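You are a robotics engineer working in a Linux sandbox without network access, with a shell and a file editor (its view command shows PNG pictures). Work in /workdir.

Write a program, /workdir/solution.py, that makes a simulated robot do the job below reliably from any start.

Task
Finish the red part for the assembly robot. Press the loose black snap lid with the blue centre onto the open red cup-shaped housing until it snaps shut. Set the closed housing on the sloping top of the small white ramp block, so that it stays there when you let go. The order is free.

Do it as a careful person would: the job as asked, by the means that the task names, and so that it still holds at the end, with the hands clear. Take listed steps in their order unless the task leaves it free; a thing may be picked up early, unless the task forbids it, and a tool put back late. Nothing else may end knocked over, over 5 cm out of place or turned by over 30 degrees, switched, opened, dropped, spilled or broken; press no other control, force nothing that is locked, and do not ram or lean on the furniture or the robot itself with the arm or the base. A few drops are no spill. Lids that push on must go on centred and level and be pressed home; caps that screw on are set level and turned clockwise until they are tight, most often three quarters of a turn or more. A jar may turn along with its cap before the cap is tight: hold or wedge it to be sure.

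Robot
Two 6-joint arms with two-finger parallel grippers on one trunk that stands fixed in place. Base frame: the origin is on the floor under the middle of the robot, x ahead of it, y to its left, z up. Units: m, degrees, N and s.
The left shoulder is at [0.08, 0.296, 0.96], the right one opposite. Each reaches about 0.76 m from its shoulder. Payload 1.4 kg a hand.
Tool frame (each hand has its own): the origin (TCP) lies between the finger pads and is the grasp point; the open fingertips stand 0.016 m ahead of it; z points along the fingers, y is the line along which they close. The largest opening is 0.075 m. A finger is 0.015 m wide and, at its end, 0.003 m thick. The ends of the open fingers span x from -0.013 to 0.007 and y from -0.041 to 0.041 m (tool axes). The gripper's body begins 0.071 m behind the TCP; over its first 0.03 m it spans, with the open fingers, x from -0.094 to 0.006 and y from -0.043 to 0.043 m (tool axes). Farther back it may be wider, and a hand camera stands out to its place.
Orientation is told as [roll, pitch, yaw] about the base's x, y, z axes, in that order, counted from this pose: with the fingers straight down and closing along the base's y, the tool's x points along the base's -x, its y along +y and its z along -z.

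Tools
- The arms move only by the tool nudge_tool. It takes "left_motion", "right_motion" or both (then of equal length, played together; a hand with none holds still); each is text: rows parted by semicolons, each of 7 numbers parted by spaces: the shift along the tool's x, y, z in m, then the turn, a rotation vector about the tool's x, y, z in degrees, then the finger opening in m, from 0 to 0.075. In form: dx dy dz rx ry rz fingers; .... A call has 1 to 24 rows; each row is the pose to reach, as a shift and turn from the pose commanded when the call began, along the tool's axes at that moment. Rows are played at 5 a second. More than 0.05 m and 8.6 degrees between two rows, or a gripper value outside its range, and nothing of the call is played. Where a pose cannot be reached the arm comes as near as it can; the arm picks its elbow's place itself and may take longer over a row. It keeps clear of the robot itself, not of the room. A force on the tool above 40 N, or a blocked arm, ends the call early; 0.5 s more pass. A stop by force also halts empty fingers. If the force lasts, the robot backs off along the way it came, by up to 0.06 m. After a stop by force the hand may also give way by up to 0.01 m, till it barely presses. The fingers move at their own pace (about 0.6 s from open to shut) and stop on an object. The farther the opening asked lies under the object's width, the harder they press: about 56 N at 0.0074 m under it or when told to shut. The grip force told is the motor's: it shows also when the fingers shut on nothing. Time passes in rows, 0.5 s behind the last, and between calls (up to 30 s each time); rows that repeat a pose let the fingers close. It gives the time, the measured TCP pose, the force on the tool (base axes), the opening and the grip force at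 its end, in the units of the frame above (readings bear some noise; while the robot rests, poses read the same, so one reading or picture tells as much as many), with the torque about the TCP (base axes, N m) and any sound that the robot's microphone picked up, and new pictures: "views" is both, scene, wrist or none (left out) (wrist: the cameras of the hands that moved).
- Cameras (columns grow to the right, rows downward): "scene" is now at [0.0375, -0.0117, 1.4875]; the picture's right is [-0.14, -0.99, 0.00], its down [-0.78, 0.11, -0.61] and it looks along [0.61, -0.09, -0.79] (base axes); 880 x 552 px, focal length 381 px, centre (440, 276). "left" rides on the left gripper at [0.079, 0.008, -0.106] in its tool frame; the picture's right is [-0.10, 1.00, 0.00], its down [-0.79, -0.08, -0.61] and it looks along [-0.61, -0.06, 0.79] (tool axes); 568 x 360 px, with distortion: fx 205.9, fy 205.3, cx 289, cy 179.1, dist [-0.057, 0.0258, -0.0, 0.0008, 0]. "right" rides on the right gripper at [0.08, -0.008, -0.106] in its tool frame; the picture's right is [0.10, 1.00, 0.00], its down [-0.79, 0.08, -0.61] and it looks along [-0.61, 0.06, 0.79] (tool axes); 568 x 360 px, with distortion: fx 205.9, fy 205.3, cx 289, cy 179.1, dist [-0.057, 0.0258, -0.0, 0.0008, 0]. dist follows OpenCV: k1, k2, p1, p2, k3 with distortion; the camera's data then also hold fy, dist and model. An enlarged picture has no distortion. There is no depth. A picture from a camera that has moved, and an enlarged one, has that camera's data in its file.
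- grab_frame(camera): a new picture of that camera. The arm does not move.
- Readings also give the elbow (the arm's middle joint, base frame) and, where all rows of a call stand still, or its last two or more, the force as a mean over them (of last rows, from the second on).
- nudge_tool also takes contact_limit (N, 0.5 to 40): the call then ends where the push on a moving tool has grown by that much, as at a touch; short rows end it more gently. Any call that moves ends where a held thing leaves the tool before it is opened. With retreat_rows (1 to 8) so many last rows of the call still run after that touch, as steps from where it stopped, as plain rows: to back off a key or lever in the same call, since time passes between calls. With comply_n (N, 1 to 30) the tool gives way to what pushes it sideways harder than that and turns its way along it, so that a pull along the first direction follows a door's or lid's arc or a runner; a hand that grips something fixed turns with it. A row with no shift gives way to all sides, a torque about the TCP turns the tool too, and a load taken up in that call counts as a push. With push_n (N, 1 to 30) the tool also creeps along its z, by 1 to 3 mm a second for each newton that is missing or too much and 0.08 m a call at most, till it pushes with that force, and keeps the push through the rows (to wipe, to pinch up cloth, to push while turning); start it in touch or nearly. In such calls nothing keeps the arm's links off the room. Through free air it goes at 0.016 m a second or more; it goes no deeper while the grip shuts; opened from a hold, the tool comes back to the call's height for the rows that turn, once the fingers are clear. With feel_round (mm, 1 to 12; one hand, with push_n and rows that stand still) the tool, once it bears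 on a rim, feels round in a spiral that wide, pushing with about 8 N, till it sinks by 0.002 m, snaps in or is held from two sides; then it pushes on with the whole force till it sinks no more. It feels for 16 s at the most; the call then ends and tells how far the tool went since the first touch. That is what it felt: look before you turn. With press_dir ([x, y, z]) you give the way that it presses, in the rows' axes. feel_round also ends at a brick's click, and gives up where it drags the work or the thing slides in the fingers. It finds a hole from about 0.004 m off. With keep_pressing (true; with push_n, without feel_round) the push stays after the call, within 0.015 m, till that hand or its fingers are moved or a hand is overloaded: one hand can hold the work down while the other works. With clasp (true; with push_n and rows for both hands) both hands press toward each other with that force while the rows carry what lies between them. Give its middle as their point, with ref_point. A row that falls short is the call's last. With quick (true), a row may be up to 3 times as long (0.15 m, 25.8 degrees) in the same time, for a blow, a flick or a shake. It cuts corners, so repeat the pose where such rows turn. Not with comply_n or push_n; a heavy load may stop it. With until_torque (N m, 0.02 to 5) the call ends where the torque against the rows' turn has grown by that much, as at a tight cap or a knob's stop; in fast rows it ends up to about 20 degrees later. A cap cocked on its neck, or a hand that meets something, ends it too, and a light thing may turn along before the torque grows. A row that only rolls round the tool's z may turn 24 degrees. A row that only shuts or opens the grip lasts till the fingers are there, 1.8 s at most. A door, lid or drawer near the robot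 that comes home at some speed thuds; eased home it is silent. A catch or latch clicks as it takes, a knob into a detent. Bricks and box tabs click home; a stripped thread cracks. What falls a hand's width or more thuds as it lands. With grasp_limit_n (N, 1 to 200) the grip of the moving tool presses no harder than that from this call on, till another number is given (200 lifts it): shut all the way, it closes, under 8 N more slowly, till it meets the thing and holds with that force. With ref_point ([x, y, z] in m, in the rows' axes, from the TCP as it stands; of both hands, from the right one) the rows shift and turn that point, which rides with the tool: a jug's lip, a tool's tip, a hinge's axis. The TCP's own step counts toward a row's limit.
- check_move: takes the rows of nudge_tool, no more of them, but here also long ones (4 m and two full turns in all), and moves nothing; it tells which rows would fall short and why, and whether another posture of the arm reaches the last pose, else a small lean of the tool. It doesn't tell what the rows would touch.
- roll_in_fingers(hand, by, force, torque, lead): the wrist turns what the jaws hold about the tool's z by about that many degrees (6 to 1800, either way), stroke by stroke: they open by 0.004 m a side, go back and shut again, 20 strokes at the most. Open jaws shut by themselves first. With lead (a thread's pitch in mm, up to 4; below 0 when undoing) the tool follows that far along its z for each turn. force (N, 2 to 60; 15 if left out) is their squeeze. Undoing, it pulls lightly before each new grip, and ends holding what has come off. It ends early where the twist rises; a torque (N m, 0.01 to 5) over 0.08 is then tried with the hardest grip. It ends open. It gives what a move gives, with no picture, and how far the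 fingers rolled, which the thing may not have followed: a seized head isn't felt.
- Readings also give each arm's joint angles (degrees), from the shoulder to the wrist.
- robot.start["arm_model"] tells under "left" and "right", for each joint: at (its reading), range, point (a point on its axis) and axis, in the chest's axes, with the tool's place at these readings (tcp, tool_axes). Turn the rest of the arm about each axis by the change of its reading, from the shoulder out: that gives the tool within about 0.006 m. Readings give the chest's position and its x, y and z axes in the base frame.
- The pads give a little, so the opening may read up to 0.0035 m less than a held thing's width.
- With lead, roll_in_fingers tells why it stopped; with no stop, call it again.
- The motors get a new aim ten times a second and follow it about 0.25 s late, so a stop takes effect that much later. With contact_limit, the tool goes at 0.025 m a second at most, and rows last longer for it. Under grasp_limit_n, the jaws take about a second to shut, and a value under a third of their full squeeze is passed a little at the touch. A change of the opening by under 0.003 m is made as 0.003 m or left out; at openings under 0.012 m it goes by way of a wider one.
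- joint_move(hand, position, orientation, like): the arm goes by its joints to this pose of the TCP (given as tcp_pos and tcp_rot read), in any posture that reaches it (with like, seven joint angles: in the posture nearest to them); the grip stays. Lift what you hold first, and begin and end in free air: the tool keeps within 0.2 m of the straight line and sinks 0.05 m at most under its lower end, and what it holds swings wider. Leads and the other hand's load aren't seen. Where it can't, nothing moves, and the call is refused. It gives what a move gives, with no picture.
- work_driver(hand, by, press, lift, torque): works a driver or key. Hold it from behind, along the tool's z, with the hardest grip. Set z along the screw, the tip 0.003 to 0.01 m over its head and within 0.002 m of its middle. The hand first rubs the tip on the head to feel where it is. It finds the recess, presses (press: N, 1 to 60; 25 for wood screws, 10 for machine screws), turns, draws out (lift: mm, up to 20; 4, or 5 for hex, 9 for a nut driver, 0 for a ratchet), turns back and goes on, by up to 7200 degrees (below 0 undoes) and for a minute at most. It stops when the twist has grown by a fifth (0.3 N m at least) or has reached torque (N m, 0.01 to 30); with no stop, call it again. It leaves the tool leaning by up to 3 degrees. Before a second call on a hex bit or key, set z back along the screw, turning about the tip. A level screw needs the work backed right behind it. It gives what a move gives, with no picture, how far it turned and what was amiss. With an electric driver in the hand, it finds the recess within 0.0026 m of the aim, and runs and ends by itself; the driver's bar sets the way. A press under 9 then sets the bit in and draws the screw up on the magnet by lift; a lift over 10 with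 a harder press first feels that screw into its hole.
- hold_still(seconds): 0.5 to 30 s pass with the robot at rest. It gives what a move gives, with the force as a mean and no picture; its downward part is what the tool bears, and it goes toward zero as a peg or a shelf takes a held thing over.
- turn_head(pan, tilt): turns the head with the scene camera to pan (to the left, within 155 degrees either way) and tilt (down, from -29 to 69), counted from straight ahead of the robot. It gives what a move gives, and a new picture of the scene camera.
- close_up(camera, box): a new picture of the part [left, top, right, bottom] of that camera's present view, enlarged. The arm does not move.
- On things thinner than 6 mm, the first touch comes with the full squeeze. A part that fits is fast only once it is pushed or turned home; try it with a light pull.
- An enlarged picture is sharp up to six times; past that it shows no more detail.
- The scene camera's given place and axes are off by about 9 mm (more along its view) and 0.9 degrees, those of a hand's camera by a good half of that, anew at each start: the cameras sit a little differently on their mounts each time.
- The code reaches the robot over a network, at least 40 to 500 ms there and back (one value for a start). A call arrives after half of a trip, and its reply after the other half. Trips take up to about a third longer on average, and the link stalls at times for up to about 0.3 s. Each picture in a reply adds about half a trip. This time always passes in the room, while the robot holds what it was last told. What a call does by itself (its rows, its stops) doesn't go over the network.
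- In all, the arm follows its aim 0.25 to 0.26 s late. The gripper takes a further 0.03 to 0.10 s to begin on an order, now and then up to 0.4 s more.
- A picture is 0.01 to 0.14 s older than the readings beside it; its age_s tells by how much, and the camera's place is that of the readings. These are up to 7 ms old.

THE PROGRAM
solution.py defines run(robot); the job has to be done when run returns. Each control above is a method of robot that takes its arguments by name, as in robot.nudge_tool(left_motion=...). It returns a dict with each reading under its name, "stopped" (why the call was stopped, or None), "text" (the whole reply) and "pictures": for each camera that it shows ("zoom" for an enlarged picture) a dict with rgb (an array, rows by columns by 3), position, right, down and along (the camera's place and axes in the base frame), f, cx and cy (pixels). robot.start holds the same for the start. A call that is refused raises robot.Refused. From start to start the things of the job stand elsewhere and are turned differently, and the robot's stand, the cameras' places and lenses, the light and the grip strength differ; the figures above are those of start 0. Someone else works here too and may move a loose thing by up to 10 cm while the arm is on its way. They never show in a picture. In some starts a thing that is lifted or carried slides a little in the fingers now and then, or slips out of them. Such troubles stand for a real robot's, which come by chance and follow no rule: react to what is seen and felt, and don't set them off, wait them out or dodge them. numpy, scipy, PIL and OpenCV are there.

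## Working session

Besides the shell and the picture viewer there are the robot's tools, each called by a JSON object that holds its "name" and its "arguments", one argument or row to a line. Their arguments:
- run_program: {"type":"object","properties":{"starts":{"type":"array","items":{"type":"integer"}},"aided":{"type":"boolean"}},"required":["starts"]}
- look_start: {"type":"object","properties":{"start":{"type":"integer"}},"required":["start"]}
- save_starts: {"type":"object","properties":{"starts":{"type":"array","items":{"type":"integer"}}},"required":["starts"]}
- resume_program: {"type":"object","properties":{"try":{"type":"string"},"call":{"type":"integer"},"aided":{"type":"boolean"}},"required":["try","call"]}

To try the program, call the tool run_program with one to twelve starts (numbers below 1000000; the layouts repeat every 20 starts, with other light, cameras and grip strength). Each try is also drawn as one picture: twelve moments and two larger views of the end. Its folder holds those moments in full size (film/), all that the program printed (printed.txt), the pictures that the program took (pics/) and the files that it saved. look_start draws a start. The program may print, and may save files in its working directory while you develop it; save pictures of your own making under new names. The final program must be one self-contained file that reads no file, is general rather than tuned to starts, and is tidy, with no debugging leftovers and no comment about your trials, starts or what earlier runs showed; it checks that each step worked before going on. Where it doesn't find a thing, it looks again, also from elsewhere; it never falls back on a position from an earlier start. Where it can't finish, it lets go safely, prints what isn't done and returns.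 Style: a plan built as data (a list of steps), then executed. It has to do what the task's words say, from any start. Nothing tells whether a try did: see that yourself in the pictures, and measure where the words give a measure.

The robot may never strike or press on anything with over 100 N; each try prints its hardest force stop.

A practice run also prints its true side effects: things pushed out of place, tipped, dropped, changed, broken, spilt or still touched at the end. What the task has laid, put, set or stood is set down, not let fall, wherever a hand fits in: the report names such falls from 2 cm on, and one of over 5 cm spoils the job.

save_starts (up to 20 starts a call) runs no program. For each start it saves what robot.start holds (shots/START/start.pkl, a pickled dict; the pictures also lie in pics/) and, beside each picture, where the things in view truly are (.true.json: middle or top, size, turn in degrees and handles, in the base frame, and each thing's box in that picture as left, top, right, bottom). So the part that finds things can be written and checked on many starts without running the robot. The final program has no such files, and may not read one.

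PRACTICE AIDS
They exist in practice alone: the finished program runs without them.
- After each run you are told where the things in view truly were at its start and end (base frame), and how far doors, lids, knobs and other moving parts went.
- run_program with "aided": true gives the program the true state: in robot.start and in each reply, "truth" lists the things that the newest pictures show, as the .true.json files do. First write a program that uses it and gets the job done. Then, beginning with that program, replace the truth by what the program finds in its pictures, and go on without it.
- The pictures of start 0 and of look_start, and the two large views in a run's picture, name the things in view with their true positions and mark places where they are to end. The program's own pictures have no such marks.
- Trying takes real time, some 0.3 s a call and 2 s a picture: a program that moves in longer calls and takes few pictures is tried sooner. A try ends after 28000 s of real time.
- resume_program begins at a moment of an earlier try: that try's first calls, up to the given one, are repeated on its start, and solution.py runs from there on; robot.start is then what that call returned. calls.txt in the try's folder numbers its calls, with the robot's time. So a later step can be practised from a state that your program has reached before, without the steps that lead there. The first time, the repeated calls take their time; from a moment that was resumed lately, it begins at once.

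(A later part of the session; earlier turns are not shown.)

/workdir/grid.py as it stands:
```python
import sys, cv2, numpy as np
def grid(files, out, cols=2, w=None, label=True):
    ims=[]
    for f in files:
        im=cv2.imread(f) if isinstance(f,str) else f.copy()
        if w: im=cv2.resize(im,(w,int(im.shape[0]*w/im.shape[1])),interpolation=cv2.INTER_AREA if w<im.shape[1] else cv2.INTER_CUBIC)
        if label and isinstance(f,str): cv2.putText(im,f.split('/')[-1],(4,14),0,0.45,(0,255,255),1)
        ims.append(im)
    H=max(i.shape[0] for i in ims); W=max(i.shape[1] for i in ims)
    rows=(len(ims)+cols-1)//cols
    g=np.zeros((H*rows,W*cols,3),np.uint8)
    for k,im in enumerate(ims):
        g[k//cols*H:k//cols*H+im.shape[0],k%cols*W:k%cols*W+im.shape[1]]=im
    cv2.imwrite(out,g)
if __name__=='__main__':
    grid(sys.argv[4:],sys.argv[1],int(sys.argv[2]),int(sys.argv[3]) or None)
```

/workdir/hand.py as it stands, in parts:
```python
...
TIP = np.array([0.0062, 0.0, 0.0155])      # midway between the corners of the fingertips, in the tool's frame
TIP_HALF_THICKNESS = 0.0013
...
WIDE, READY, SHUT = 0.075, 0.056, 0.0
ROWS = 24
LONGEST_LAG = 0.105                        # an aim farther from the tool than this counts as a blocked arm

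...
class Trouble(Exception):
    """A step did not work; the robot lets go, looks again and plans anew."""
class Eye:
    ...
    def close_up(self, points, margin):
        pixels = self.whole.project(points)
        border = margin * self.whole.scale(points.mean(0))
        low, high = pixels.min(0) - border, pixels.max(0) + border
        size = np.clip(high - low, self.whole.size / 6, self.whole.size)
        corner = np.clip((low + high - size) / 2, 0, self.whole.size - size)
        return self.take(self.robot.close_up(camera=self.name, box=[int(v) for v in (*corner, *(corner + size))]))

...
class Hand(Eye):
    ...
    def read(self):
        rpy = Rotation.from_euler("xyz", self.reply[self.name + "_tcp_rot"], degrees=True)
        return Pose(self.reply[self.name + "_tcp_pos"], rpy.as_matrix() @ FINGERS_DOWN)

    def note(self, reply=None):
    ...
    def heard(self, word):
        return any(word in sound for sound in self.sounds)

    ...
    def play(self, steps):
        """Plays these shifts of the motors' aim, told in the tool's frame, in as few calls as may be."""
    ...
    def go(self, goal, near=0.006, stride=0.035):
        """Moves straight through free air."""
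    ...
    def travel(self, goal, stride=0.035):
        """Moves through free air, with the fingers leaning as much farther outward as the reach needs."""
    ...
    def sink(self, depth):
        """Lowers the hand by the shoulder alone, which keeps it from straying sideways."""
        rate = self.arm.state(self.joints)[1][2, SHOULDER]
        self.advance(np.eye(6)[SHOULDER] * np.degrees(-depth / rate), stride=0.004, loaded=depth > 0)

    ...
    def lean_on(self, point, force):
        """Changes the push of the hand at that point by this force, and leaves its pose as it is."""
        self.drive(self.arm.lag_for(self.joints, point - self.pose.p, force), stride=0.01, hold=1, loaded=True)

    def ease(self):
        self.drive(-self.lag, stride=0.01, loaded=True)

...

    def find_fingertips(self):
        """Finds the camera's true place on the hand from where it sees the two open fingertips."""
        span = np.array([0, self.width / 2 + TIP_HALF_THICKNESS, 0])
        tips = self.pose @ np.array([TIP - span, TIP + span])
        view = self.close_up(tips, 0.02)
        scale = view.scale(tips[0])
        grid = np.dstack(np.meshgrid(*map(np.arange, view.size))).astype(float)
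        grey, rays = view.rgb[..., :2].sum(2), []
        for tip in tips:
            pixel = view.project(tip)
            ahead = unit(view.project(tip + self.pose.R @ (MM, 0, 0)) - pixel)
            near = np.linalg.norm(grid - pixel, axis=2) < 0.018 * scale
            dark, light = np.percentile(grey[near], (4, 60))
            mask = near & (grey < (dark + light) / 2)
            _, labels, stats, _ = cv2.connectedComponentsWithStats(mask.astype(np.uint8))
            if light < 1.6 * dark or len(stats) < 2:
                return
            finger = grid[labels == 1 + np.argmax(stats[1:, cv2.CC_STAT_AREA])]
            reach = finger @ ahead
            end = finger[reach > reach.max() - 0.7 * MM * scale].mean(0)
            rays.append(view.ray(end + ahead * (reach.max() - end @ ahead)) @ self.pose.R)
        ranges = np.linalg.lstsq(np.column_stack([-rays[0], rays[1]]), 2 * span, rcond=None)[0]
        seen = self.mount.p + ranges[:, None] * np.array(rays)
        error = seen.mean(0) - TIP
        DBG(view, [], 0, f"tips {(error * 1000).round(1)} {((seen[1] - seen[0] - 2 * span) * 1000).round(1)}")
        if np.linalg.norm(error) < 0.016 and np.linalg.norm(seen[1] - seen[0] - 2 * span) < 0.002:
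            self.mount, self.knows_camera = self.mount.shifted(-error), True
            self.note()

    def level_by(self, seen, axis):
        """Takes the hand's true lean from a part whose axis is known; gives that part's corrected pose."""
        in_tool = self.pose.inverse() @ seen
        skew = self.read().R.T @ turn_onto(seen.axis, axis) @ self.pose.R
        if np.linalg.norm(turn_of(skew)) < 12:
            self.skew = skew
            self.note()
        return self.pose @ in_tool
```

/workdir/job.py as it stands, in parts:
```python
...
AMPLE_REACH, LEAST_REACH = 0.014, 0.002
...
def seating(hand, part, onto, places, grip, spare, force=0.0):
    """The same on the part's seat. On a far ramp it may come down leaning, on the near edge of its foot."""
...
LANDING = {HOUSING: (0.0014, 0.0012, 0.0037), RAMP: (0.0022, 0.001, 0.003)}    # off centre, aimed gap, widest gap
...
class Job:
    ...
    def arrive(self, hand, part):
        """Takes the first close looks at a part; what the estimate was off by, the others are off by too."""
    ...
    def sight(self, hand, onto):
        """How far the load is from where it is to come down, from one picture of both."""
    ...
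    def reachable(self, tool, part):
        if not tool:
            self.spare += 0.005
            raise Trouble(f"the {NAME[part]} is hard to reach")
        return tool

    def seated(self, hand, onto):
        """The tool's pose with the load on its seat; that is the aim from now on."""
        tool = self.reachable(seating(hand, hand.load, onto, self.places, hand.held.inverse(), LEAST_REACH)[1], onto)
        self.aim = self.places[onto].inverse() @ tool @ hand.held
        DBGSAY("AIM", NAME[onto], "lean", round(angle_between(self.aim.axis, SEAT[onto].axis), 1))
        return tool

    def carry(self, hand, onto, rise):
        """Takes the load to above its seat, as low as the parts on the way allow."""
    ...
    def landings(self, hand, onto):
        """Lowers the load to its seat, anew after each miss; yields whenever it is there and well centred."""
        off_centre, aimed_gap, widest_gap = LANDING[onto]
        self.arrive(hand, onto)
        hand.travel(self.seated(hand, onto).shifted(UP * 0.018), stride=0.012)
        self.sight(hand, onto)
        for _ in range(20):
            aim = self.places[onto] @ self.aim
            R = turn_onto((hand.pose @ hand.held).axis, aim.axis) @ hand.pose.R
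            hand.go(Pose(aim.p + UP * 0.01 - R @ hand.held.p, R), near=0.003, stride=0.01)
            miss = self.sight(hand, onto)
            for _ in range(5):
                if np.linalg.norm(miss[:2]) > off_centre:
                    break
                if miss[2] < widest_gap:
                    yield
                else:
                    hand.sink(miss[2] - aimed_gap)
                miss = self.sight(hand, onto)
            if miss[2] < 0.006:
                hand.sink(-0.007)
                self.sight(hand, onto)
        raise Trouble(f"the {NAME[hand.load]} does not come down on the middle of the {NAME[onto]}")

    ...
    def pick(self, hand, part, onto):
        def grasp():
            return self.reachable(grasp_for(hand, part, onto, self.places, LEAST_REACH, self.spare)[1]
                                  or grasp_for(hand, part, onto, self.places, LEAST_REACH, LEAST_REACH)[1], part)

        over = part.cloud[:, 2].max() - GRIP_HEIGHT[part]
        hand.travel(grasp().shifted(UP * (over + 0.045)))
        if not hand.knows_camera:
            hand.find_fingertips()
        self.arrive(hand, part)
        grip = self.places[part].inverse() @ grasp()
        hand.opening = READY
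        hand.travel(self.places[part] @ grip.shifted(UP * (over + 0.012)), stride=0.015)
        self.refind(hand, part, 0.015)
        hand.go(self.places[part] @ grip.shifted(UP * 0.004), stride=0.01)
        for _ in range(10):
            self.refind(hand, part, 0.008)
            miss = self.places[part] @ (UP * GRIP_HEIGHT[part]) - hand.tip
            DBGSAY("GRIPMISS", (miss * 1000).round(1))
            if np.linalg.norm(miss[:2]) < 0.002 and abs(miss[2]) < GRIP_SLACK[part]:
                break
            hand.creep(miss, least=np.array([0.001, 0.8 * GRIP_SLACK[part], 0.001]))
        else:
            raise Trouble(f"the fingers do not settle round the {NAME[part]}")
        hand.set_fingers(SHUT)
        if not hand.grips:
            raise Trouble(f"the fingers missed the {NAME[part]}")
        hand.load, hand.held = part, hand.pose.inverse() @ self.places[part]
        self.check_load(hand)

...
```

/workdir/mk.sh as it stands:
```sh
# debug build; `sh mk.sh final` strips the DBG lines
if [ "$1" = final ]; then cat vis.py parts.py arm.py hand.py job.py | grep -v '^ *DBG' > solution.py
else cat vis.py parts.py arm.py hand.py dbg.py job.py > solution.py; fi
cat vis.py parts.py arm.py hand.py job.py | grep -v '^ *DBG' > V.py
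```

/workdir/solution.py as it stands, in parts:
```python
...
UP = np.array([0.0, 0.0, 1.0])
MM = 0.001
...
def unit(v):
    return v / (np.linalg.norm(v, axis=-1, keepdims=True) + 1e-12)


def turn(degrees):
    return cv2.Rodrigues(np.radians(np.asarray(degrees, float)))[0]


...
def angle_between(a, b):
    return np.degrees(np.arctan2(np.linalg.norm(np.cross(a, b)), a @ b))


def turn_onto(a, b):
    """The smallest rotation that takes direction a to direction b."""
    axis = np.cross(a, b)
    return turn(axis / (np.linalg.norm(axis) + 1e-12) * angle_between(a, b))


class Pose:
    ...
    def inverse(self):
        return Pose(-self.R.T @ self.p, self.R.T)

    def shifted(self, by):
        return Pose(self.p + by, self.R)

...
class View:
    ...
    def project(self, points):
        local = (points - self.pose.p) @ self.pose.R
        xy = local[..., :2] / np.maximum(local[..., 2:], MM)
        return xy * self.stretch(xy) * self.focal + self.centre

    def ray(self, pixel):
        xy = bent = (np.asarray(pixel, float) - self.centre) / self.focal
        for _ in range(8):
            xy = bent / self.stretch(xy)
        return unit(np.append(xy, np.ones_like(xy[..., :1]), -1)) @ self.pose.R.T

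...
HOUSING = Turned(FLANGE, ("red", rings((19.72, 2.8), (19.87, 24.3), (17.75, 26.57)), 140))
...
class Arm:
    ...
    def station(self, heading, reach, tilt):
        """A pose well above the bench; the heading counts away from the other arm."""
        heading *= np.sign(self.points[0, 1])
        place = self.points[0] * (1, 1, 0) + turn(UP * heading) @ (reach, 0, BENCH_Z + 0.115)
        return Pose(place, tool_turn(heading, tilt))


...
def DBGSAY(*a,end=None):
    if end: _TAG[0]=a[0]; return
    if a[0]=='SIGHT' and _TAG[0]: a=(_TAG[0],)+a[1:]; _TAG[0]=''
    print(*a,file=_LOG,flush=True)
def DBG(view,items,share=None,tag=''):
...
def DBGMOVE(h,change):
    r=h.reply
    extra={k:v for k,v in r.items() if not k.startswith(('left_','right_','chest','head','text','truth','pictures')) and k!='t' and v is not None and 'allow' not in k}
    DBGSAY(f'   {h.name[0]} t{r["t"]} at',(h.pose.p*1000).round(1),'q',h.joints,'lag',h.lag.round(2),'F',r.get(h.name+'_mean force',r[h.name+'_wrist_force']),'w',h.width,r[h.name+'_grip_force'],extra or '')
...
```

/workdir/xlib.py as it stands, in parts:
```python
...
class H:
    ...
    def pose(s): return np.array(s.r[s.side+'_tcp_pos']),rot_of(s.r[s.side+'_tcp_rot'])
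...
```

View /workdir/view/a.png

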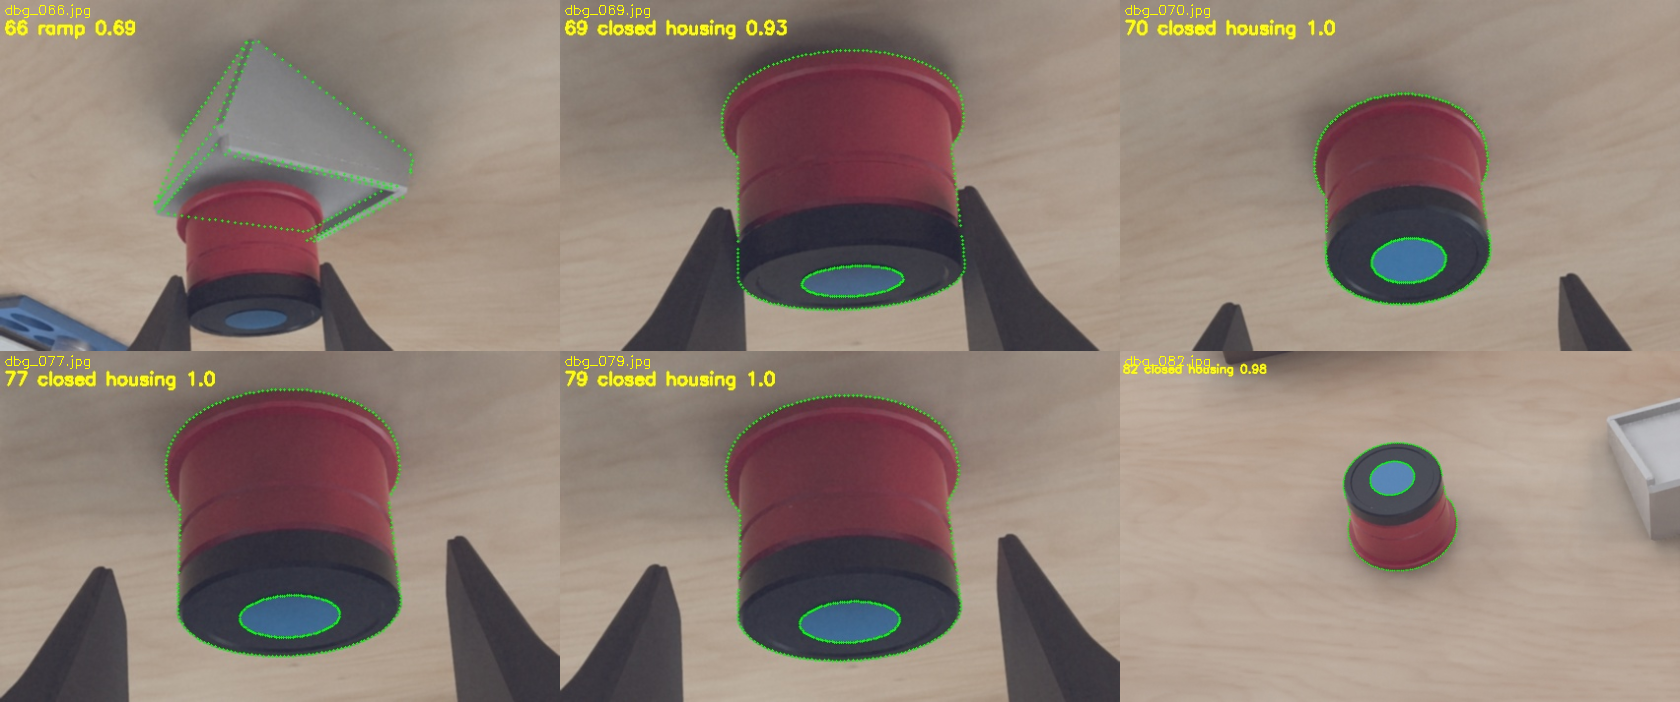

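```bash
cd /workdir; grep -H "tips" runs/0{18,19,20,25}_*/log.txt | sed 's/runs\///; s/\/log.txt: */ /; s/ share 0//' | awk '{printf "%s | ", $0; if (NR%2==0) print ""}' | cut -c1-200
```

```text
018_start0 pic 5 tips [ 5.6  0.1 -7.8] [-0.1 -0.  -0. ] | 018_start0 pic 45 tips [ 0.3  1.1 -8. ] [-0.2 -0.  -0.1] | 
018_start14 pic 5 tips [ 8.6 -1.8 -6.2] [ 0.9 -0.   0.5] | 018_start15 pic 5 tips [ 25.1   0.3 -27.6] [ 1.8 -0.1  0.9] | 
018_start16 pic 5 tips [ 0.  -0.4 13.2] [-0.5 -0.  -0.3] | 018_start2 pic 5 tips [ 15.1  -2.  -19.8] [-6.4 -0.7 -3.7] | 
018_start2 pic 14 tips [  8.1  -0.2 -11.3] [-0.3 -0.  -0.2] | 018_start2 pic 42 tips [ 0.9  2.5 -5.2] [ 1.3 -0.   0.8] | 
018_start3 pic 5 tips [-8.1 -1.8  3. ] [-0.3 -0.  -0.2] | 018_start3 pic 37 tips [  8.5  -2.7 -11.2] [-0.1 -0.  -0.1] | 
018_start5 pic 5 tips [ 1.7 -2.1 -3.2] [-0.3 -0.  -0.2] | 018_start5 pic 77 tips [  6.   -2.2 -10.4] [ 0.1 -0.   0. ] | 
018_start9 pic 5 tips [14.4 -0.2 -9.8] [15.  -4.   8.3] | 018_start9 pic 158 tips [ 3.6  0.4 -8.8] [-0.1 -0.  -0. ] | 
018_start9 pic 226 tips [ 14.3  -5.1 -17.8] [-2.  -0.1 -1.1] | 019_start100 pic 5 tips [-0.  -1.6 -6.3] [ 0. -0.  0.] | 
019_start100 pic 83 tips [-2.9  1.5  1.5] [ 0.5 -0.   0.3] | 019_start101 pic 5 tips [6.5 1.4 0.8] [-0.2 -0.  -0.1] | 
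019_start101 pic 19 tips [-4.3  3.1  0.1] [-0.2 -0.  -0.1] | 019_start102 pic 5 tips [  8.8   5.5 -12.1] [-0.6 -0.  -0.3] | 
019_start102 pic 143 tips [ 2.9  0.9 -4. ] [ 0.3 -0.   0.2] | 019_start106 pic 5 tips [ 9.9  3.7 -7.5] [-0.1 -0.  -0.1] | 
019_start106 pic 18 tips [ 0.2 -7.9 -5.6] [-0. -0. -0.] | 019_start108 pic 6 tips [ 6.3 -3.8 -2. ] [-0.1 -0.  -0.1] | 
019_start108 pic 49 tips [ 3.   3.4 -5.4] [-0.3 -0.  -0.2] | 019_start109 pic 5 tips [ 6.4 -7.  -7.3] [-0.2 -0.  -0.1] | 
019_start109 pic 102 tips [-0.2 -3.6  0.5] [-0.1 -0.  -0.1] | 019_start111 pic 5 tips [ 3.5 -1.3 -6.5] [ 0.4 -0.   0.2] | 
019_start111 pic 19 tips [ 1.3 -4.3  2.4] [ 0.4 -0.   0.2] | 019_start112 pic 5 tips [ 4.8 -3.   0.2] [-0.2 -0.  -0.1] | 
019_start112 pic 18 tips [-1.1  4.2 -0.2] [-0. -0. -0.] | 019_start115 pic 5 tips [ 14.7  -6.2 -21.7] [ 2.7 -0.1  1.6] | 
019_start115 pic 20 tips [-0.7  1.4  2.7] [-0. -0. -0.] | 019_start115 pic 77 tips [-25.9  -7.9  46.6] [ 5.6 -0.5  3.2] | 
019_start116 pic 5 tips [ 5.   3.  -9.8] [-0.2 -0.  -0.1] | 019_start117 pic 5 tips [ 0.2  2.  -0.1] [-0.1 -0.  -0.1] | 
019_start117 pic 31 tips [-23.5  -2.7  52.8] [-7.1 -0.9 -4. ] | 019_start119 pic 5 tips [ 3.4 -2.2 -1. ] [-0.8 -0.  -0.4] | 
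019_start119 pic 48 tips [-3.8 -5.3 -0. ] [-0.1 -0.  -0. ] | 020_start120 pic 5 tips [ 6.2  2.1 -0.3] [ 0. -0.  0.] | 
020_start120 pic 68 tips [ 4.6 -0.  -4.6] [-1.  -0.  -0.6] | 020_start123 pic 5 tips [-0.3  0.5 -7.5] [-0.1 -0.  -0.1] | 
020_start123 pic 87 tips [ 7.6  2.5 -7.5] [-0.5 -0.  -0.3] | 020_start124 pic 5 tips [-1.2 -5.4 -2.4] [-0. -0. -0.] | 
020_start124 pic 100 tips [ 5.5 -2.2 -6.1] [ 0.6 -0.   0.3] | 020_start127 pic 5 tips [ 5.3  3.6 -3.2] [-0.2 -0.  -0.1] | 
020_start127 pic 109 tips [ 3.5 -2.2  2.9] [ 0.6 -0.   0.4] | 020_start129 pic 5 tips [ 1.8 -2.6  2.4] [ 0.4 -0.   0.2] | 
020_start129 pic 53 tips [ 15.3  -3.7 -13.5] [ 0.8 -0.   0.4] | 020_start135 pic 5 tips [ 20.3  -1.7 -28.2] [ 0.6 -0.   0.4] | 
020_start135 pic 12 tips [ 5.3  3.4 -0.4] [-0.2 -0.  -0.1] | 020_start135 pic 26 tips [ 3.1  2.8 -7.1] [-0.4 -0.  -0.2] | 
020_start137 pic 5 tips [ 10.6   3.3 -17.6] [ 3.6 -0.2  2.2] | 020_start137 pic 88 tips [7.  6.3 2.5] [-5.1 -0.4 -2.7] | 
020_start139 pic 6 tips [-5.  -4.3 -3.6] [-0.5 -0.  -0.3] | 020_start139 pic 86 tips [-2.9  4.5  1.2] [ 0.1 -0.   0.1] | 
025_start115 pic 5 tips [ 12.7  -6.4 -22.1] [ 2.7 -0.1  1.6] | 025_start115 pic 20 tips [-0.7  1.5  2.8] [-0. -0. -0.] | 
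025_start115 pic 45 tips [-0.5  1.6 -5.6] [ 1.  -0.   0.6] | 025_start135 pic 5 tips [ 20.3  -1.8 -28.1] [ 0.4 -0.   0.2] | 
025_start135 pic 22 tips [ 3.   2.8 -7.1] [-0.4 -0.  -0.3] | 025_start135 pic 48 tips [ 5.2  3.4 -0.2] [-0.1 -0.  -0.1] | 
025_start140 pic 5 tips [ 0.2 -0.9 -2.1] [-0.3 -0.  -0.2] | 025_start140 pic 61 tips [ 4.2  0.3 -1.7] [ 0. -0.  0.] | 
025_start141 pic 5 tips [0.2 2.6 2.3] [-0.6 -0.  -0.3] | 025_start141 pic 25 tips [  7.    5.2 -12.5] [-0.1 -0.  -0. ] | 
025_start142 pic 5 tips [ 14.6  -5.3 -23.4] [-6.7 -0.8 -4.1] | 025_start142 pic 23 tips [1.7 3.8 1.6] [-0.2 -0.  -0.1] | 
025_start142 pic 49 tips [ 0.3 -1.  -8.2] [ 0. -0.  0.] | 025_start146 pic 5 tips [ 9.7 -3.1 -2.6] [-1.5 -0.  -0.8] | 
025_start146 pic 20 tips [  7.9  -8.9 -10.3] [-0.1 -0.  -0. ] | 025_start148 pic 5 tips [ 1.9 -0.1 -3.6] [ 0.1 -0.   0.1] | 
025_start148 pic 44 tips [-3.8  1.   4.4] [ 0.1 -0.   0.1] | 025_start151 pic 5 tips [ 7.1  3.5 -6.3] [ 0.4 -0.   0.2] | 
025_start151 pic 20 tips [  4.4   5.5 -14.1] [ 0.2 -0.   0.1] | 025_start152 pic 5 tips [ 6.6  3.9 -7.1] [ 0.4 -0.   0.2] | 
025_start152 pic 27 tips [-4.1 -3.8  1.1] [-0.5 -0.  -0.3] | 025_start157 pic 5 tips [-5.8  2.1  3.9] [ 0.2 -0.   0.1] | 
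025_start157 pic 48 tips [ 16.7   3.4 -28.8] [ 3.2 -0.2  1.9] | 025_start157 pic 93 tips [ 17.6  -1.9 -18.3] [14.5 -3.6  7.5] | 
025_start157 pic 101 tips [  8.4  -1.5 -18.8] [ 0.2 -0.   0.1] | 025_start158 pic 5 tips [ 11.   -7.4 -19.7] [ 1.8 -0.1  1.1] | 
025_start158 pic 20 tips [ 3.3  1.9 -9. ] [-0.4 -0.  -0.3] | 025_start158 pic 55 tips [ 2.8 -4.1 -4.8] [ 0.6 -0.   0.3] | 
025_start159 pic 5 tips [ 1.4  6.1 12.4] [ 0.1 -0.   0.1] | 025_start159 pic 28 tips [ 3.  -0.4 -4.2] [ 0.1 -0.   0. ] | 
```

```bash
cd /workdir; python3 grid.py view/a.png 4 440 runs/025_start135/dbg_005.jpg runs/025_start135/dbg_048.jpg runs/025_start157/dbg_048.jpg runs/025_start157/dbg_093.jpg runs/025_start157/dbg_101.jpg runs/025_start158/dbg_005.jpg runs/025_start142/dbg_005.jpg runs/019_start115/dbg_077.jpg runs/019_start117/dbg_031.jpg runs/020_start137/dbg_088.jpg runs/020_start129/dbg_053.jpg runs/025_start159/dbg_005.jpg
```

```text
(no output)
```

View /workdir/view/a.png

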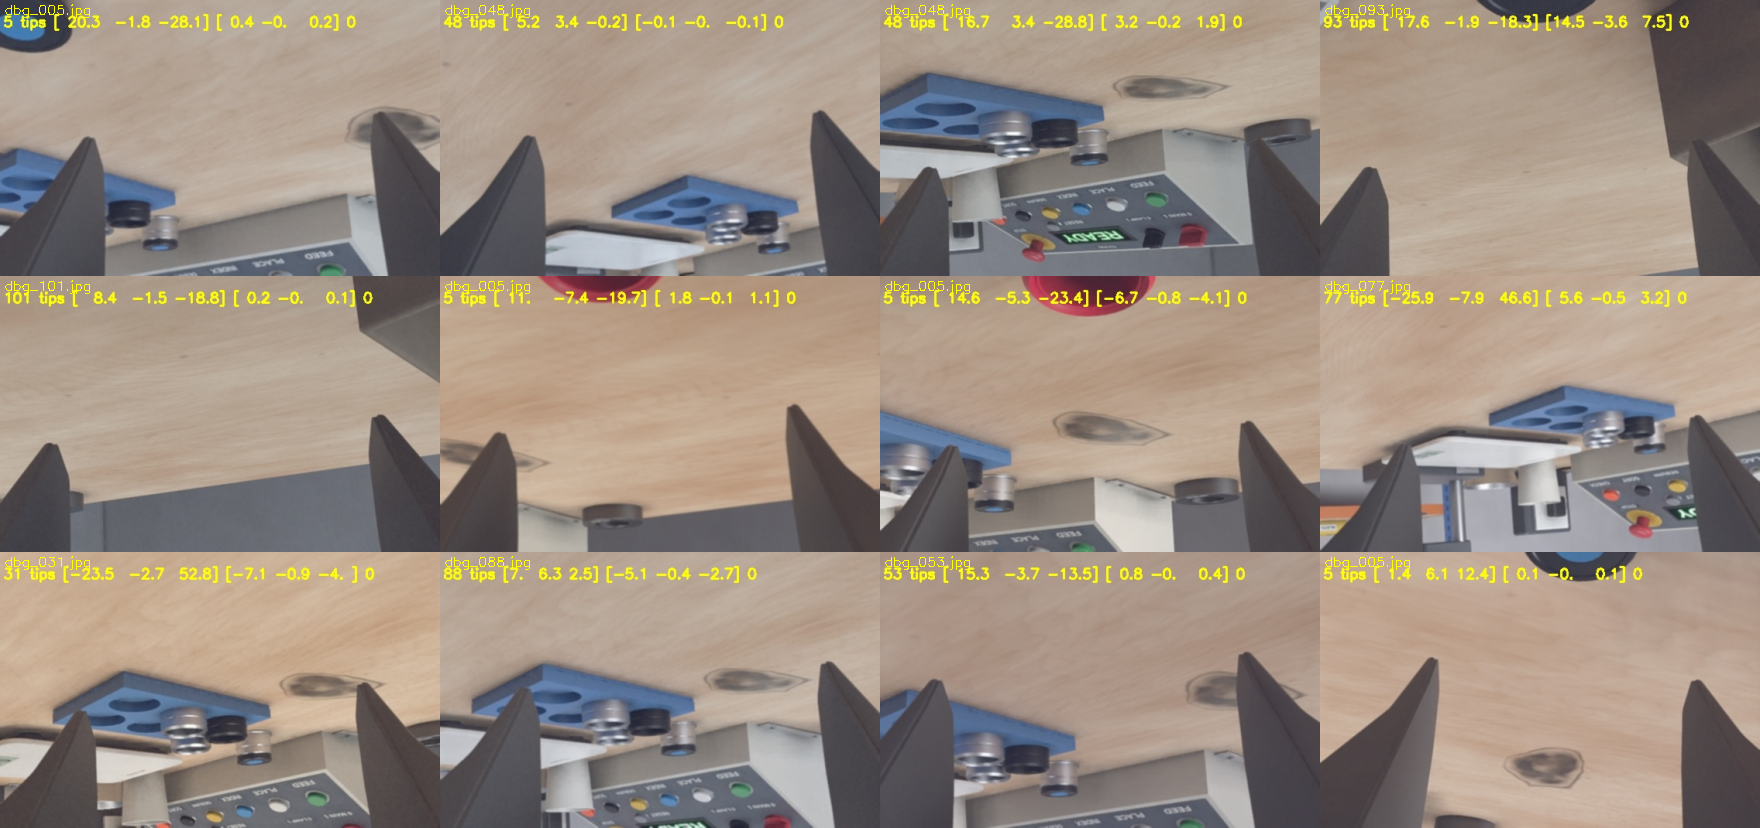

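```bash
cd /workdir; for f in runs/025_*/log.txt; do echo -n "${f:9:8}: "; grep -E "^SIGHT housing|^PUSH|^AFTER" $f | grep -B1 -E "^PUSH|^AFTER" | grep -v "^--" | sed -E 's/ ang.*//; s/(SIGHT|AFTER) housing rtz//; s/PUSH //; s/ +/ /g' | tr '\n' ' '; echo; done; grep -h ONRAMP runs/025_*/log.txt | tr '\n' ' '
```

```text
start115:  [0.18 0.07 2.47] 20.0 True  [ 0.5 0.02 -0.32] 
start135:  [-0.18 -0.9 3.16] 26.0 False 
start140:  [ 0.03 -1.24 3.64] 24.0 False  [-0.06 -0.13 3.3 ] 22.0 False  [-0.26 0.01 1.58] 14.0 True  [-0.2 -0.03 0.22] 
start141:  [0.29 0.13 2.83] 26.0 False  [ 0.11 -0.06 1.56] 18.0 True  [ 0.19 0. -0.13] 
start142:  [-0.52 0.24 3.2 ] 26.0 False  [-0.05 -0.08 2.57] 18.0 True  [ 0.29 -0. -0.2 ] 
start146:  [-0.24 1.28 3.27] 26.0 False  [-0.19 -0.02 3.17] 26.0 True  [ 0.2 -0.04 -0.06] 
start148:  [ 0.17 -0.03 1.36] 16.0 True  [ 0.23 -0.03 -0.08] 
start151:  [-0.36 -0.83 2.85] 26.0 False  [ 0.22 -0.37 2.88] 26.0 False  [ 0.18 -0.36 2.89] 26.0 False  [ 0.54 -0.31 2.71] 26.0 False  [ 0.01 -0.79 2.85] 26.0 False  [-0.54 -0.3 2.8 ] 16.0 True  [ 0.48 0.02 -0.29] 
start152:  [-0.27 -0.65 3.14] 26.0 False  [-0.16 -0.26 2.73] 26.0 False  [-0.32 -0.24 2.64] 26.0 False  [-0.12 -0.29 2.43] 26.0 False  [-0.05 -1.21 3.47] 26.0 False  [-0.16 -0.21 2.76] 26.0 False  [ 0.02 -0.16 2.59] 26.0 True  [ 0.21 0.01 -0.04] 
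start157:  [0.01 0.67 3.18] 20.0 False  [0.02 0.46 3.21] 20.0 False  [-0.09 -0.15 2.95] 22.0 False  [ 0.07 -0.13 2.64] 22.0 False  [0.52 0.67 3.5 ] 20.0 False  [-0.16 -0.04 2.1 ] 18.0 True  [ 0.02 -0. -0.04] 
start158:  [ 0.15 -1.33 3.23] 26.0 False  [ 0.13 -0.36 2.84] 26.0 False  [ 0.16 -0.26 2.64] 26.0 False  [ 0.13 -0.16 2.39] 26.0 True  [ 0.4 0.02 -0.27] 
start159:  [-0.34 -0.14 3.27] 18.0 True  [-0.41 -0.11 0.46] 
ONRAMP [ 1.8 -0.9 -0. ] ONRAMP [ 1.9 -0.7 -0.4] ONRAMP [0.7 5.9 0.7] ONRAMP [ 0.7 -1.9  0.4] ONRAMP [ 0.3 -4.8  0.4] ONRAMP [-0.9 -3.8 -0.3] ONRAMP [ 1.8 -0.  -0. ] ONRAMP [ 1.6  3.9 -0.3] ONRAMP [-0.1 -2.5 -0.6] ONRAMP [ 0.9  5.6 -2.7] ONRAMP [ 0.4  1.6 -0.3] ONRAMP [1.6 0.7 1. ] 
```

```bash
cd /workdir
python3 - <<'EOF'
s=open('hand.py').read()
old=s[s.index('    def find_fingertips(self'):s.index('    def level_by(self')]
new='''    def fingertip_error(self):
        """How far from their true place the camera sees the two open fingertips, or None if it doesn't."""
        span = np.array([0, self.width / 2 + TIP_HALF_THICKNESS, 0])
        tips = self.pose @ np.array([TIP - span, TIP + span])
        view = self.close_up(tips, 0.02)
        scale = view.scale(tips[0])
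        grid = np.dstack(np.meshgrid(*map(np.arange, view.size))).astype(float)
        grey, rays = view.rgb[..., :2].sum(2), []
        for tip in tips:
            pixel = view.project(tip)
            ahead = unit(view.project(tip + self.pose.R @ (MM, 0, 0)) - pixel)
            near = np.linalg.norm(grid - pixel, axis=2) < 0.022 * scale
            dark, light = np.percentile(grey[near], (2, 60))
            mask = near & (grey < (dark + light) / 2)
            _, labels, stats, _ = cv2.connectedComponentsWithStats(mask.astype(np.uint8))
            if light < 1.4 * dark or len(stats) < 2:
                return None
            finger = grid[labels == 1 + np.argmax(stats[1:, cv2.CC_STAT_AREA])]
            reach = finger @ ahead
            end = finger[reach > reach.max() - 0.7 * MM * scale].mean(0)
            rays.append(view.ray(end + ahead * (reach.max() - end @ ahead)) @ self.pose.R)
        ranges = np.linalg.lstsq(np.column_stack([-rays[0], rays[1]]), 2 * span, rcond=None)[0]
        seen = self.mount.p + ranges[:, None] * np.array(rays)
        DBG(view, [], 0, f"tips {((seen.mean(0) - TIP) * 1000).round(1)} {((seen[1] - seen[0] - 2 * span) * 1000).round(1)}")
        return seen.mean(0) - TIP if np.linalg.norm(seen[1] - seen[0] - 2 * span) < 0.003 else None

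    def learn_camera(self):
        """Finds the camera's true place on the hand, from two looks at the fingertips that agree."""
        errors = []
        for heading, reach in FINGERTIP_STATIONS:
            self.travel(self.arm.station(heading, reach, 0))
            error = self.fingertip_error()
            if error is None:
                continue
            if any(np.linalg.norm(error - other) < 0.0015 for other in errors):
                self.mount, self.knows_camera = self.mount.shifted(-error), True
                return self.note()
            errors.append(error)
        raise Trouble(f"the {self.name} camera does not see the fingertips well")

'''
s=s.replace(old,new)
s=s.replace("ROWS = 24\n","FINGERTIP_STATIONS = ((5, 0.33), (-10, 0.34), (-22, 0.36), (-3, 0.38), (15, 0.37), (-30, 0.4))\nROWS = 24\n")
s=s.replace('''    def ease(self):''','''    def wobble(self, point, angle, turns=2, count=24):
        """Rocks the hand round in circles about that point, and ends as it began."""
        pivot = Pose(self.read().inverse() @ point, self.pose.R.T)
        parts = np.arange(1, count + 1) / count
        sizes, phases = angle * np.minimum(1, 6 * np.minimum(parts, 1 - parts)), 2 * np.pi * turns * parts
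        aim = self.joints + self.lag
        self.play([pivot @ Pose((0, 0, 0), turn(size * np.array([np.cos(phase), np.sin(phase), 0]))) @ pivot.inverse()
                   for size, phase in zip(sizes, phases)])
        self.lag = aim - self.joints
        DBGMOVE(self, 0)

    def ease(self):''').replace("self.read().inverse() @ point","self.pose.inverse() @ point")
open('hand.py','w').write(s)

s=open('job.py').read()
s=s.replace('''        hand.travel(grasp().shifted(UP * (over + 0.045)))
        if not hand.knows_camera:
            hand.find_fingertips()
''','''        if not hand.knows_camera:
            hand.learn_camera()
        hand.travel(grasp().shifted(UP * (over + 0.045)))
''')
s=s.replace('''        tool = self.reachable(seating(hand, hand.load, onto, self.places, hand.held.inverse(), LEAST_REACH)[1], onto)
''','''        tools = (seating(hand, hand.load, onto, self.places, hand.held.inverse(), spare)[1]
                 for spare in (AMPLE_REACH / 2, LEAST_REACH))
        tool = self.reachable(next(filter(None, tools), None), onto)
''')
s=s.replace('''        for _ in range(20):
            aim = self.places[onto] @ self.aim
''','''        for _ in range(20):
            self.seated(hand, onto)
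            aim = self.places[onto] @ self.aim
''')
open('job.py','w').write(s)
EOF
cat > exp3.py <<'EOF'

def _exp(self, hand, part, onto):
    self.carry(hand, onto, 0.02)
    LANDING[HOUSING] = (0.002, 0.0012, 0.0037)
    self.arrive(hand, onto)
    hand.travel(self.seated(hand, onto).shifted(UP * 0.018), stride=0.012)
    self.sight(hand, onto)
    for force, angle in [(4, 3), (8, 3), (4, 6), (8, 6)] * 2:
        for _ in range(6):
            aim = self.places[onto] @ self.aim
            R = turn_onto((hand.pose @ hand.held).axis, aim.axis) @ hand.pose.R
            hand.go(Pose(aim.p + UP * 0.01 - R @ hand.held.p, R), near=0.003, stride=0.01)
            miss = self.sight(hand, onto)
            for _ in range(3):
                if miss[2] > 0.0037 and np.linalg.norm(miss[:2]) < 0.002:
                    hand.sink(miss[2] - 0.0012); miss = self.sight(hand, onto)
            if miss[2] < 0.0037 and np.linalg.norm(miss[:2]) < 0.002: break
            if miss[2] < 0.006:
                hand.sink(-0.007); self.sight(hand, onto)
        point = (hand.pose @ hand.held).p
        hand.lean_on(point, -UP * force)
        a = self.sight(hand, onto); p0 = self.places[onto].p
        hand.wobble(point + UP * 0.002, angle)
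        b = self.sight(hand, onto); ang = angle_between((hand.pose @ hand.held).axis, UP)
        hand.lean_on(point, UP * force)
        c = self.sight(hand, onto)
        DBGSAY("WOBBLE", force, angle, *((1000 * v).round(1) for v in (miss, a, b, c, self.places[onto].p - p0)), round(ang, 1), hand.heard("snap"))
        if hand.heard("snap"): raise SystemExit
        hand.sink(-0.009); self.sight(hand, onto)
    raise SystemExit
Job.press_home = _exp
_run = run
def run(robot):
    try: _run(robot)
    except SystemExit: pass
EOF
sh mk.sh; cat exp3.py >> solution.py; python3 -c "import solution"; rm -f log.txt fits.pkl
```

```text
(no output)
```

{"name": "run_program", "arguments": {
  "starts": [157,159,144,143]
}}

```text
start 157: the program ran to its end; ended at 118 s after 99 calls; force stops 0; side effects: housing red/cap is still touched; picture: runs/026_start157/film.png
truly, at the start (base frame, m): flanged housing middle [0.502, -0.059, 0.932], turned 82.0 degrees; steep ramp block middle [0.52, 0.049, 0.938], turned 23.0 degrees; card box middle [0.645, 0.238, 0.95], turned 21.0 degrees; bench scale tare button middle [0.594, -0.585, 0.939], slid to -0.0 (shut 0.0, open 0.002); fixture board middle [0.669, 0.474, 0.923], turned 0.0 degrees; snap lid middle [0.5, -0.135, 0.925], turned 0.0 degrees
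truly, at the end (base frame, m): flanged housing middle [0.51, -0.051, 0.933], turned 77.0 degrees; steep ramp block middle [0.52, 0.049, 0.938], turned 23.0 degrees; snap lid middle [0.51, -0.051, 0.947], turned 11.0 degrees; workpiece middle [0.665, -0.305, 0.936], turned 120.0 degrees; card box middle [0.645, 0.238, 0.95], turned 21.0 degrees; blue kit tray middle [0.665, -0.33, 0.926], turned 0.0 degrees; workpiece middle [0.715, -0.305, 0.936], turned -160.0 degrees; workpiece middle [0.499, 0.71, 0.933], turned 50.0 degrees; workpiece middle [0.473, 0.746, 0.933], turned 0.0 degrees; workpiece middle [0.715, -0.355, 0.936], turned 160.0 degrees; small plastic case middle [0.407, 0.568, 0.662], turned 0.0 degrees; fixture board middle [0.669, 0.474, 0.923], turned 0.0 degrees; snap lid middle [0.815, -0.363, 0.947], turned 0.0 degrees; flanged housing middle [0.815, -0.363, 0.932], turned 0.0 degrees
truly, parts that move: bench scale tare button slides from 0 (shut) to 2 (open) mm: -0 at the start, -0 to -0 on the way, -0 at the end

start 159: the program ran to its end; ended at 51 s after 52 calls; force stops 0; side effects: housing red/cap is still touched; picture: runs/026_start159/film.png
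truly, at the start (base frame, m): flanged housing middle [0.456, -0.086, 0.932], turned -138.0 degrees; steep ramp block middle [0.495, 0.101, 0.938], turned -64.0 degrees; card box middle [0.645, 0.338, 0.95], turned 21.0 degrees; snap lid middle [0.5, -0.187, 0.925], turned 0.0 degrees; bench scale tare button middle [0.594, -0.637, 0.939], slid to -0.0 (shut 0.0, open 0.002)
truly, at the end (base frame, m): flanged housing middle [0.458, -0.082, 0.933], turned -134.0 degrees; steep ramp block middle [0.495, 0.101, 0.938], turned -64.0 degrees; snap lid middle [0.458, -0.082, 0.948], turned 15.0 degrees; workpiece middle [0.665, -0.357, 0.936], turned 120.0 degrees; blue kit tray middle [0.665, -0.382, 0.926], turned 0.0 degrees; workpiece middle [0.715, -0.357, 0.936], turned -160.0 degrees; workpiece middle [0.715, -0.407, 0.936], turned 160.0 degrees; card box middle [0.645, 0.338, 0.95], turned 21.0 degrees; workpiece middle [0.499, 0.81, 0.933], turned 50.0 degrees
truly, parts that move: bench scale tare button slides from 0 (shut) to 2 (open) mm: -0 at the start, -0 to -0 on the way, -0 at the end; feed belt key slides from 0 (shut) to 3 (open) mm: -0 at the start, -0 to -0 on the way, -0 at the end; place key slides from 0 (shut) to 3 (open) mm: -0 at the start, -0 to -0 on the way, -0 at the end

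start 144: the program ran to its end; ended at 546 s after 319 calls; force stops 0; side effects: none; picture: runs/026_start144/film.png
truly, at the start (base frame, m): flanged housing middle [0.476, -0.007, 0.932], turned -179.0 degrees; steep ramp block middle [0.489, 0.139, 0.938], turned -36.0 degrees; card box middle [0.645, 0.338, 0.95], turned 21.0 degrees; bench scale tare button middle [0.594, -0.624, 0.939], slid to -0.0 (shut 0.0, open 0.002); snap lid middle [0.5, -0.174, 0.925], turned 0.0 degrees
truly, at the end (base frame, m): flanged housing middle [0.493, 0.001, 0.932], turned -175.0 degrees; steep ramp block middle [0.489, 0.139, 0.938], turned -36.0 degrees; bench scale tare button middle [0.594, -0.624, 0.939], slid to -0.0 (shut 0.0, open 0.002); card box middle [0.645, 0.338, 0.95], turned 21.0 degrees; workpiece middle [0.499, 0.81, 0.933], turned 50.0 degrees; blue kit tray middle [0.665, -0.369, 0.926], turned 0.0 degrees; workpiece middle [0.665, -0.344, 0.936], turned 120.0 degrees
truly, parts that move: bench scale tare button slides from 0 (shut) to 2 (open) mm: -0 at the start, -0 to -0 on the way, -0 at the end; feed belt key slides from 0 (shut) to 3 (open) mm: -0 at the start, -0 to -0 on the way, -0 at the end; place key slides from 0 (shut) to 3 (open) mm: -0 at the start, -0 to -0 on the way, -0 at the end
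A step failed: the right hand was held up.
A step failed: the housing is not where it was.
A step failed: the housing is not where it was.
A step failed: the housing is not where it was.
A step failed: the housing is not where it was.
A step failed: the housing is not where it was.
A step failed: the housing is not where it was.
A step failed: the housing is not where it was.
A step failed: the housing is not where it was.
A step failed: the housing is not where it was.
Not done: the lid is not snapped shut, and the housing is not on the ramp.

start 143: the program ran to its end; ended at 169 s after 135 calls; force stops 0; side effects: housing red/cap is still touched; picture: runs/026_start143/film.png
truly, at the start (base frame, m): flanged housing middle [0.463, -0.079, 0.932], turned 124.0 degrees; steep ramp block middle [0.491, 0.164, 0.938], turned 13.0 degrees; card box middle [0.645, 0.338, 0.95], turned 21.0 degrees; bench scale tare button middle [0.594, -0.603, 0.939], slid to -0.0 (shut 0.0, open 0.002); snap lid middle [0.5, -0.153, 0.925], turned 0.0 degrees
truly, at the end (base frame, m): flanged housing middle [0.481, -0.068, 0.932], turned 119.0 degrees; steep ramp block middle [0.491, 0.164, 0.938], turned 13.0 degrees; snap lid middle [0.482, -0.068, 0.957], turned 11.0 degrees; workpiece middle [0.665, -0.323, 0.936], turned 120.0 degrees; blue kit tray middle [0.665, -0.348, 0.926], turned 0.0 degrees; workpiece middle [0.715, -0.323, 0.936], turned -160.0 degrees; workpiece middle [0.715, -0.373, 0.936], turned 160.0 degrees; card box middle [0.645, 0.338, 0.95], turned 21.0 degrees; workpiece middle [0.499, 0.81, 0.933], turned 50.0 degrees
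truly, parts that move: bench scale tare button slides from 0 (shut) to 2 (open) mm: -0 at the start, -0 to -0 on the way, -0 at the end; feed belt key slides from 0 (shut) to 3 (open) mm: -0 at the start, -0 to -0 on the way, -0 at the end; place key slides from 0 (shut) to 3 (open) mm: -0 at the start, -0 to -0 on the way, -0 at the end
```

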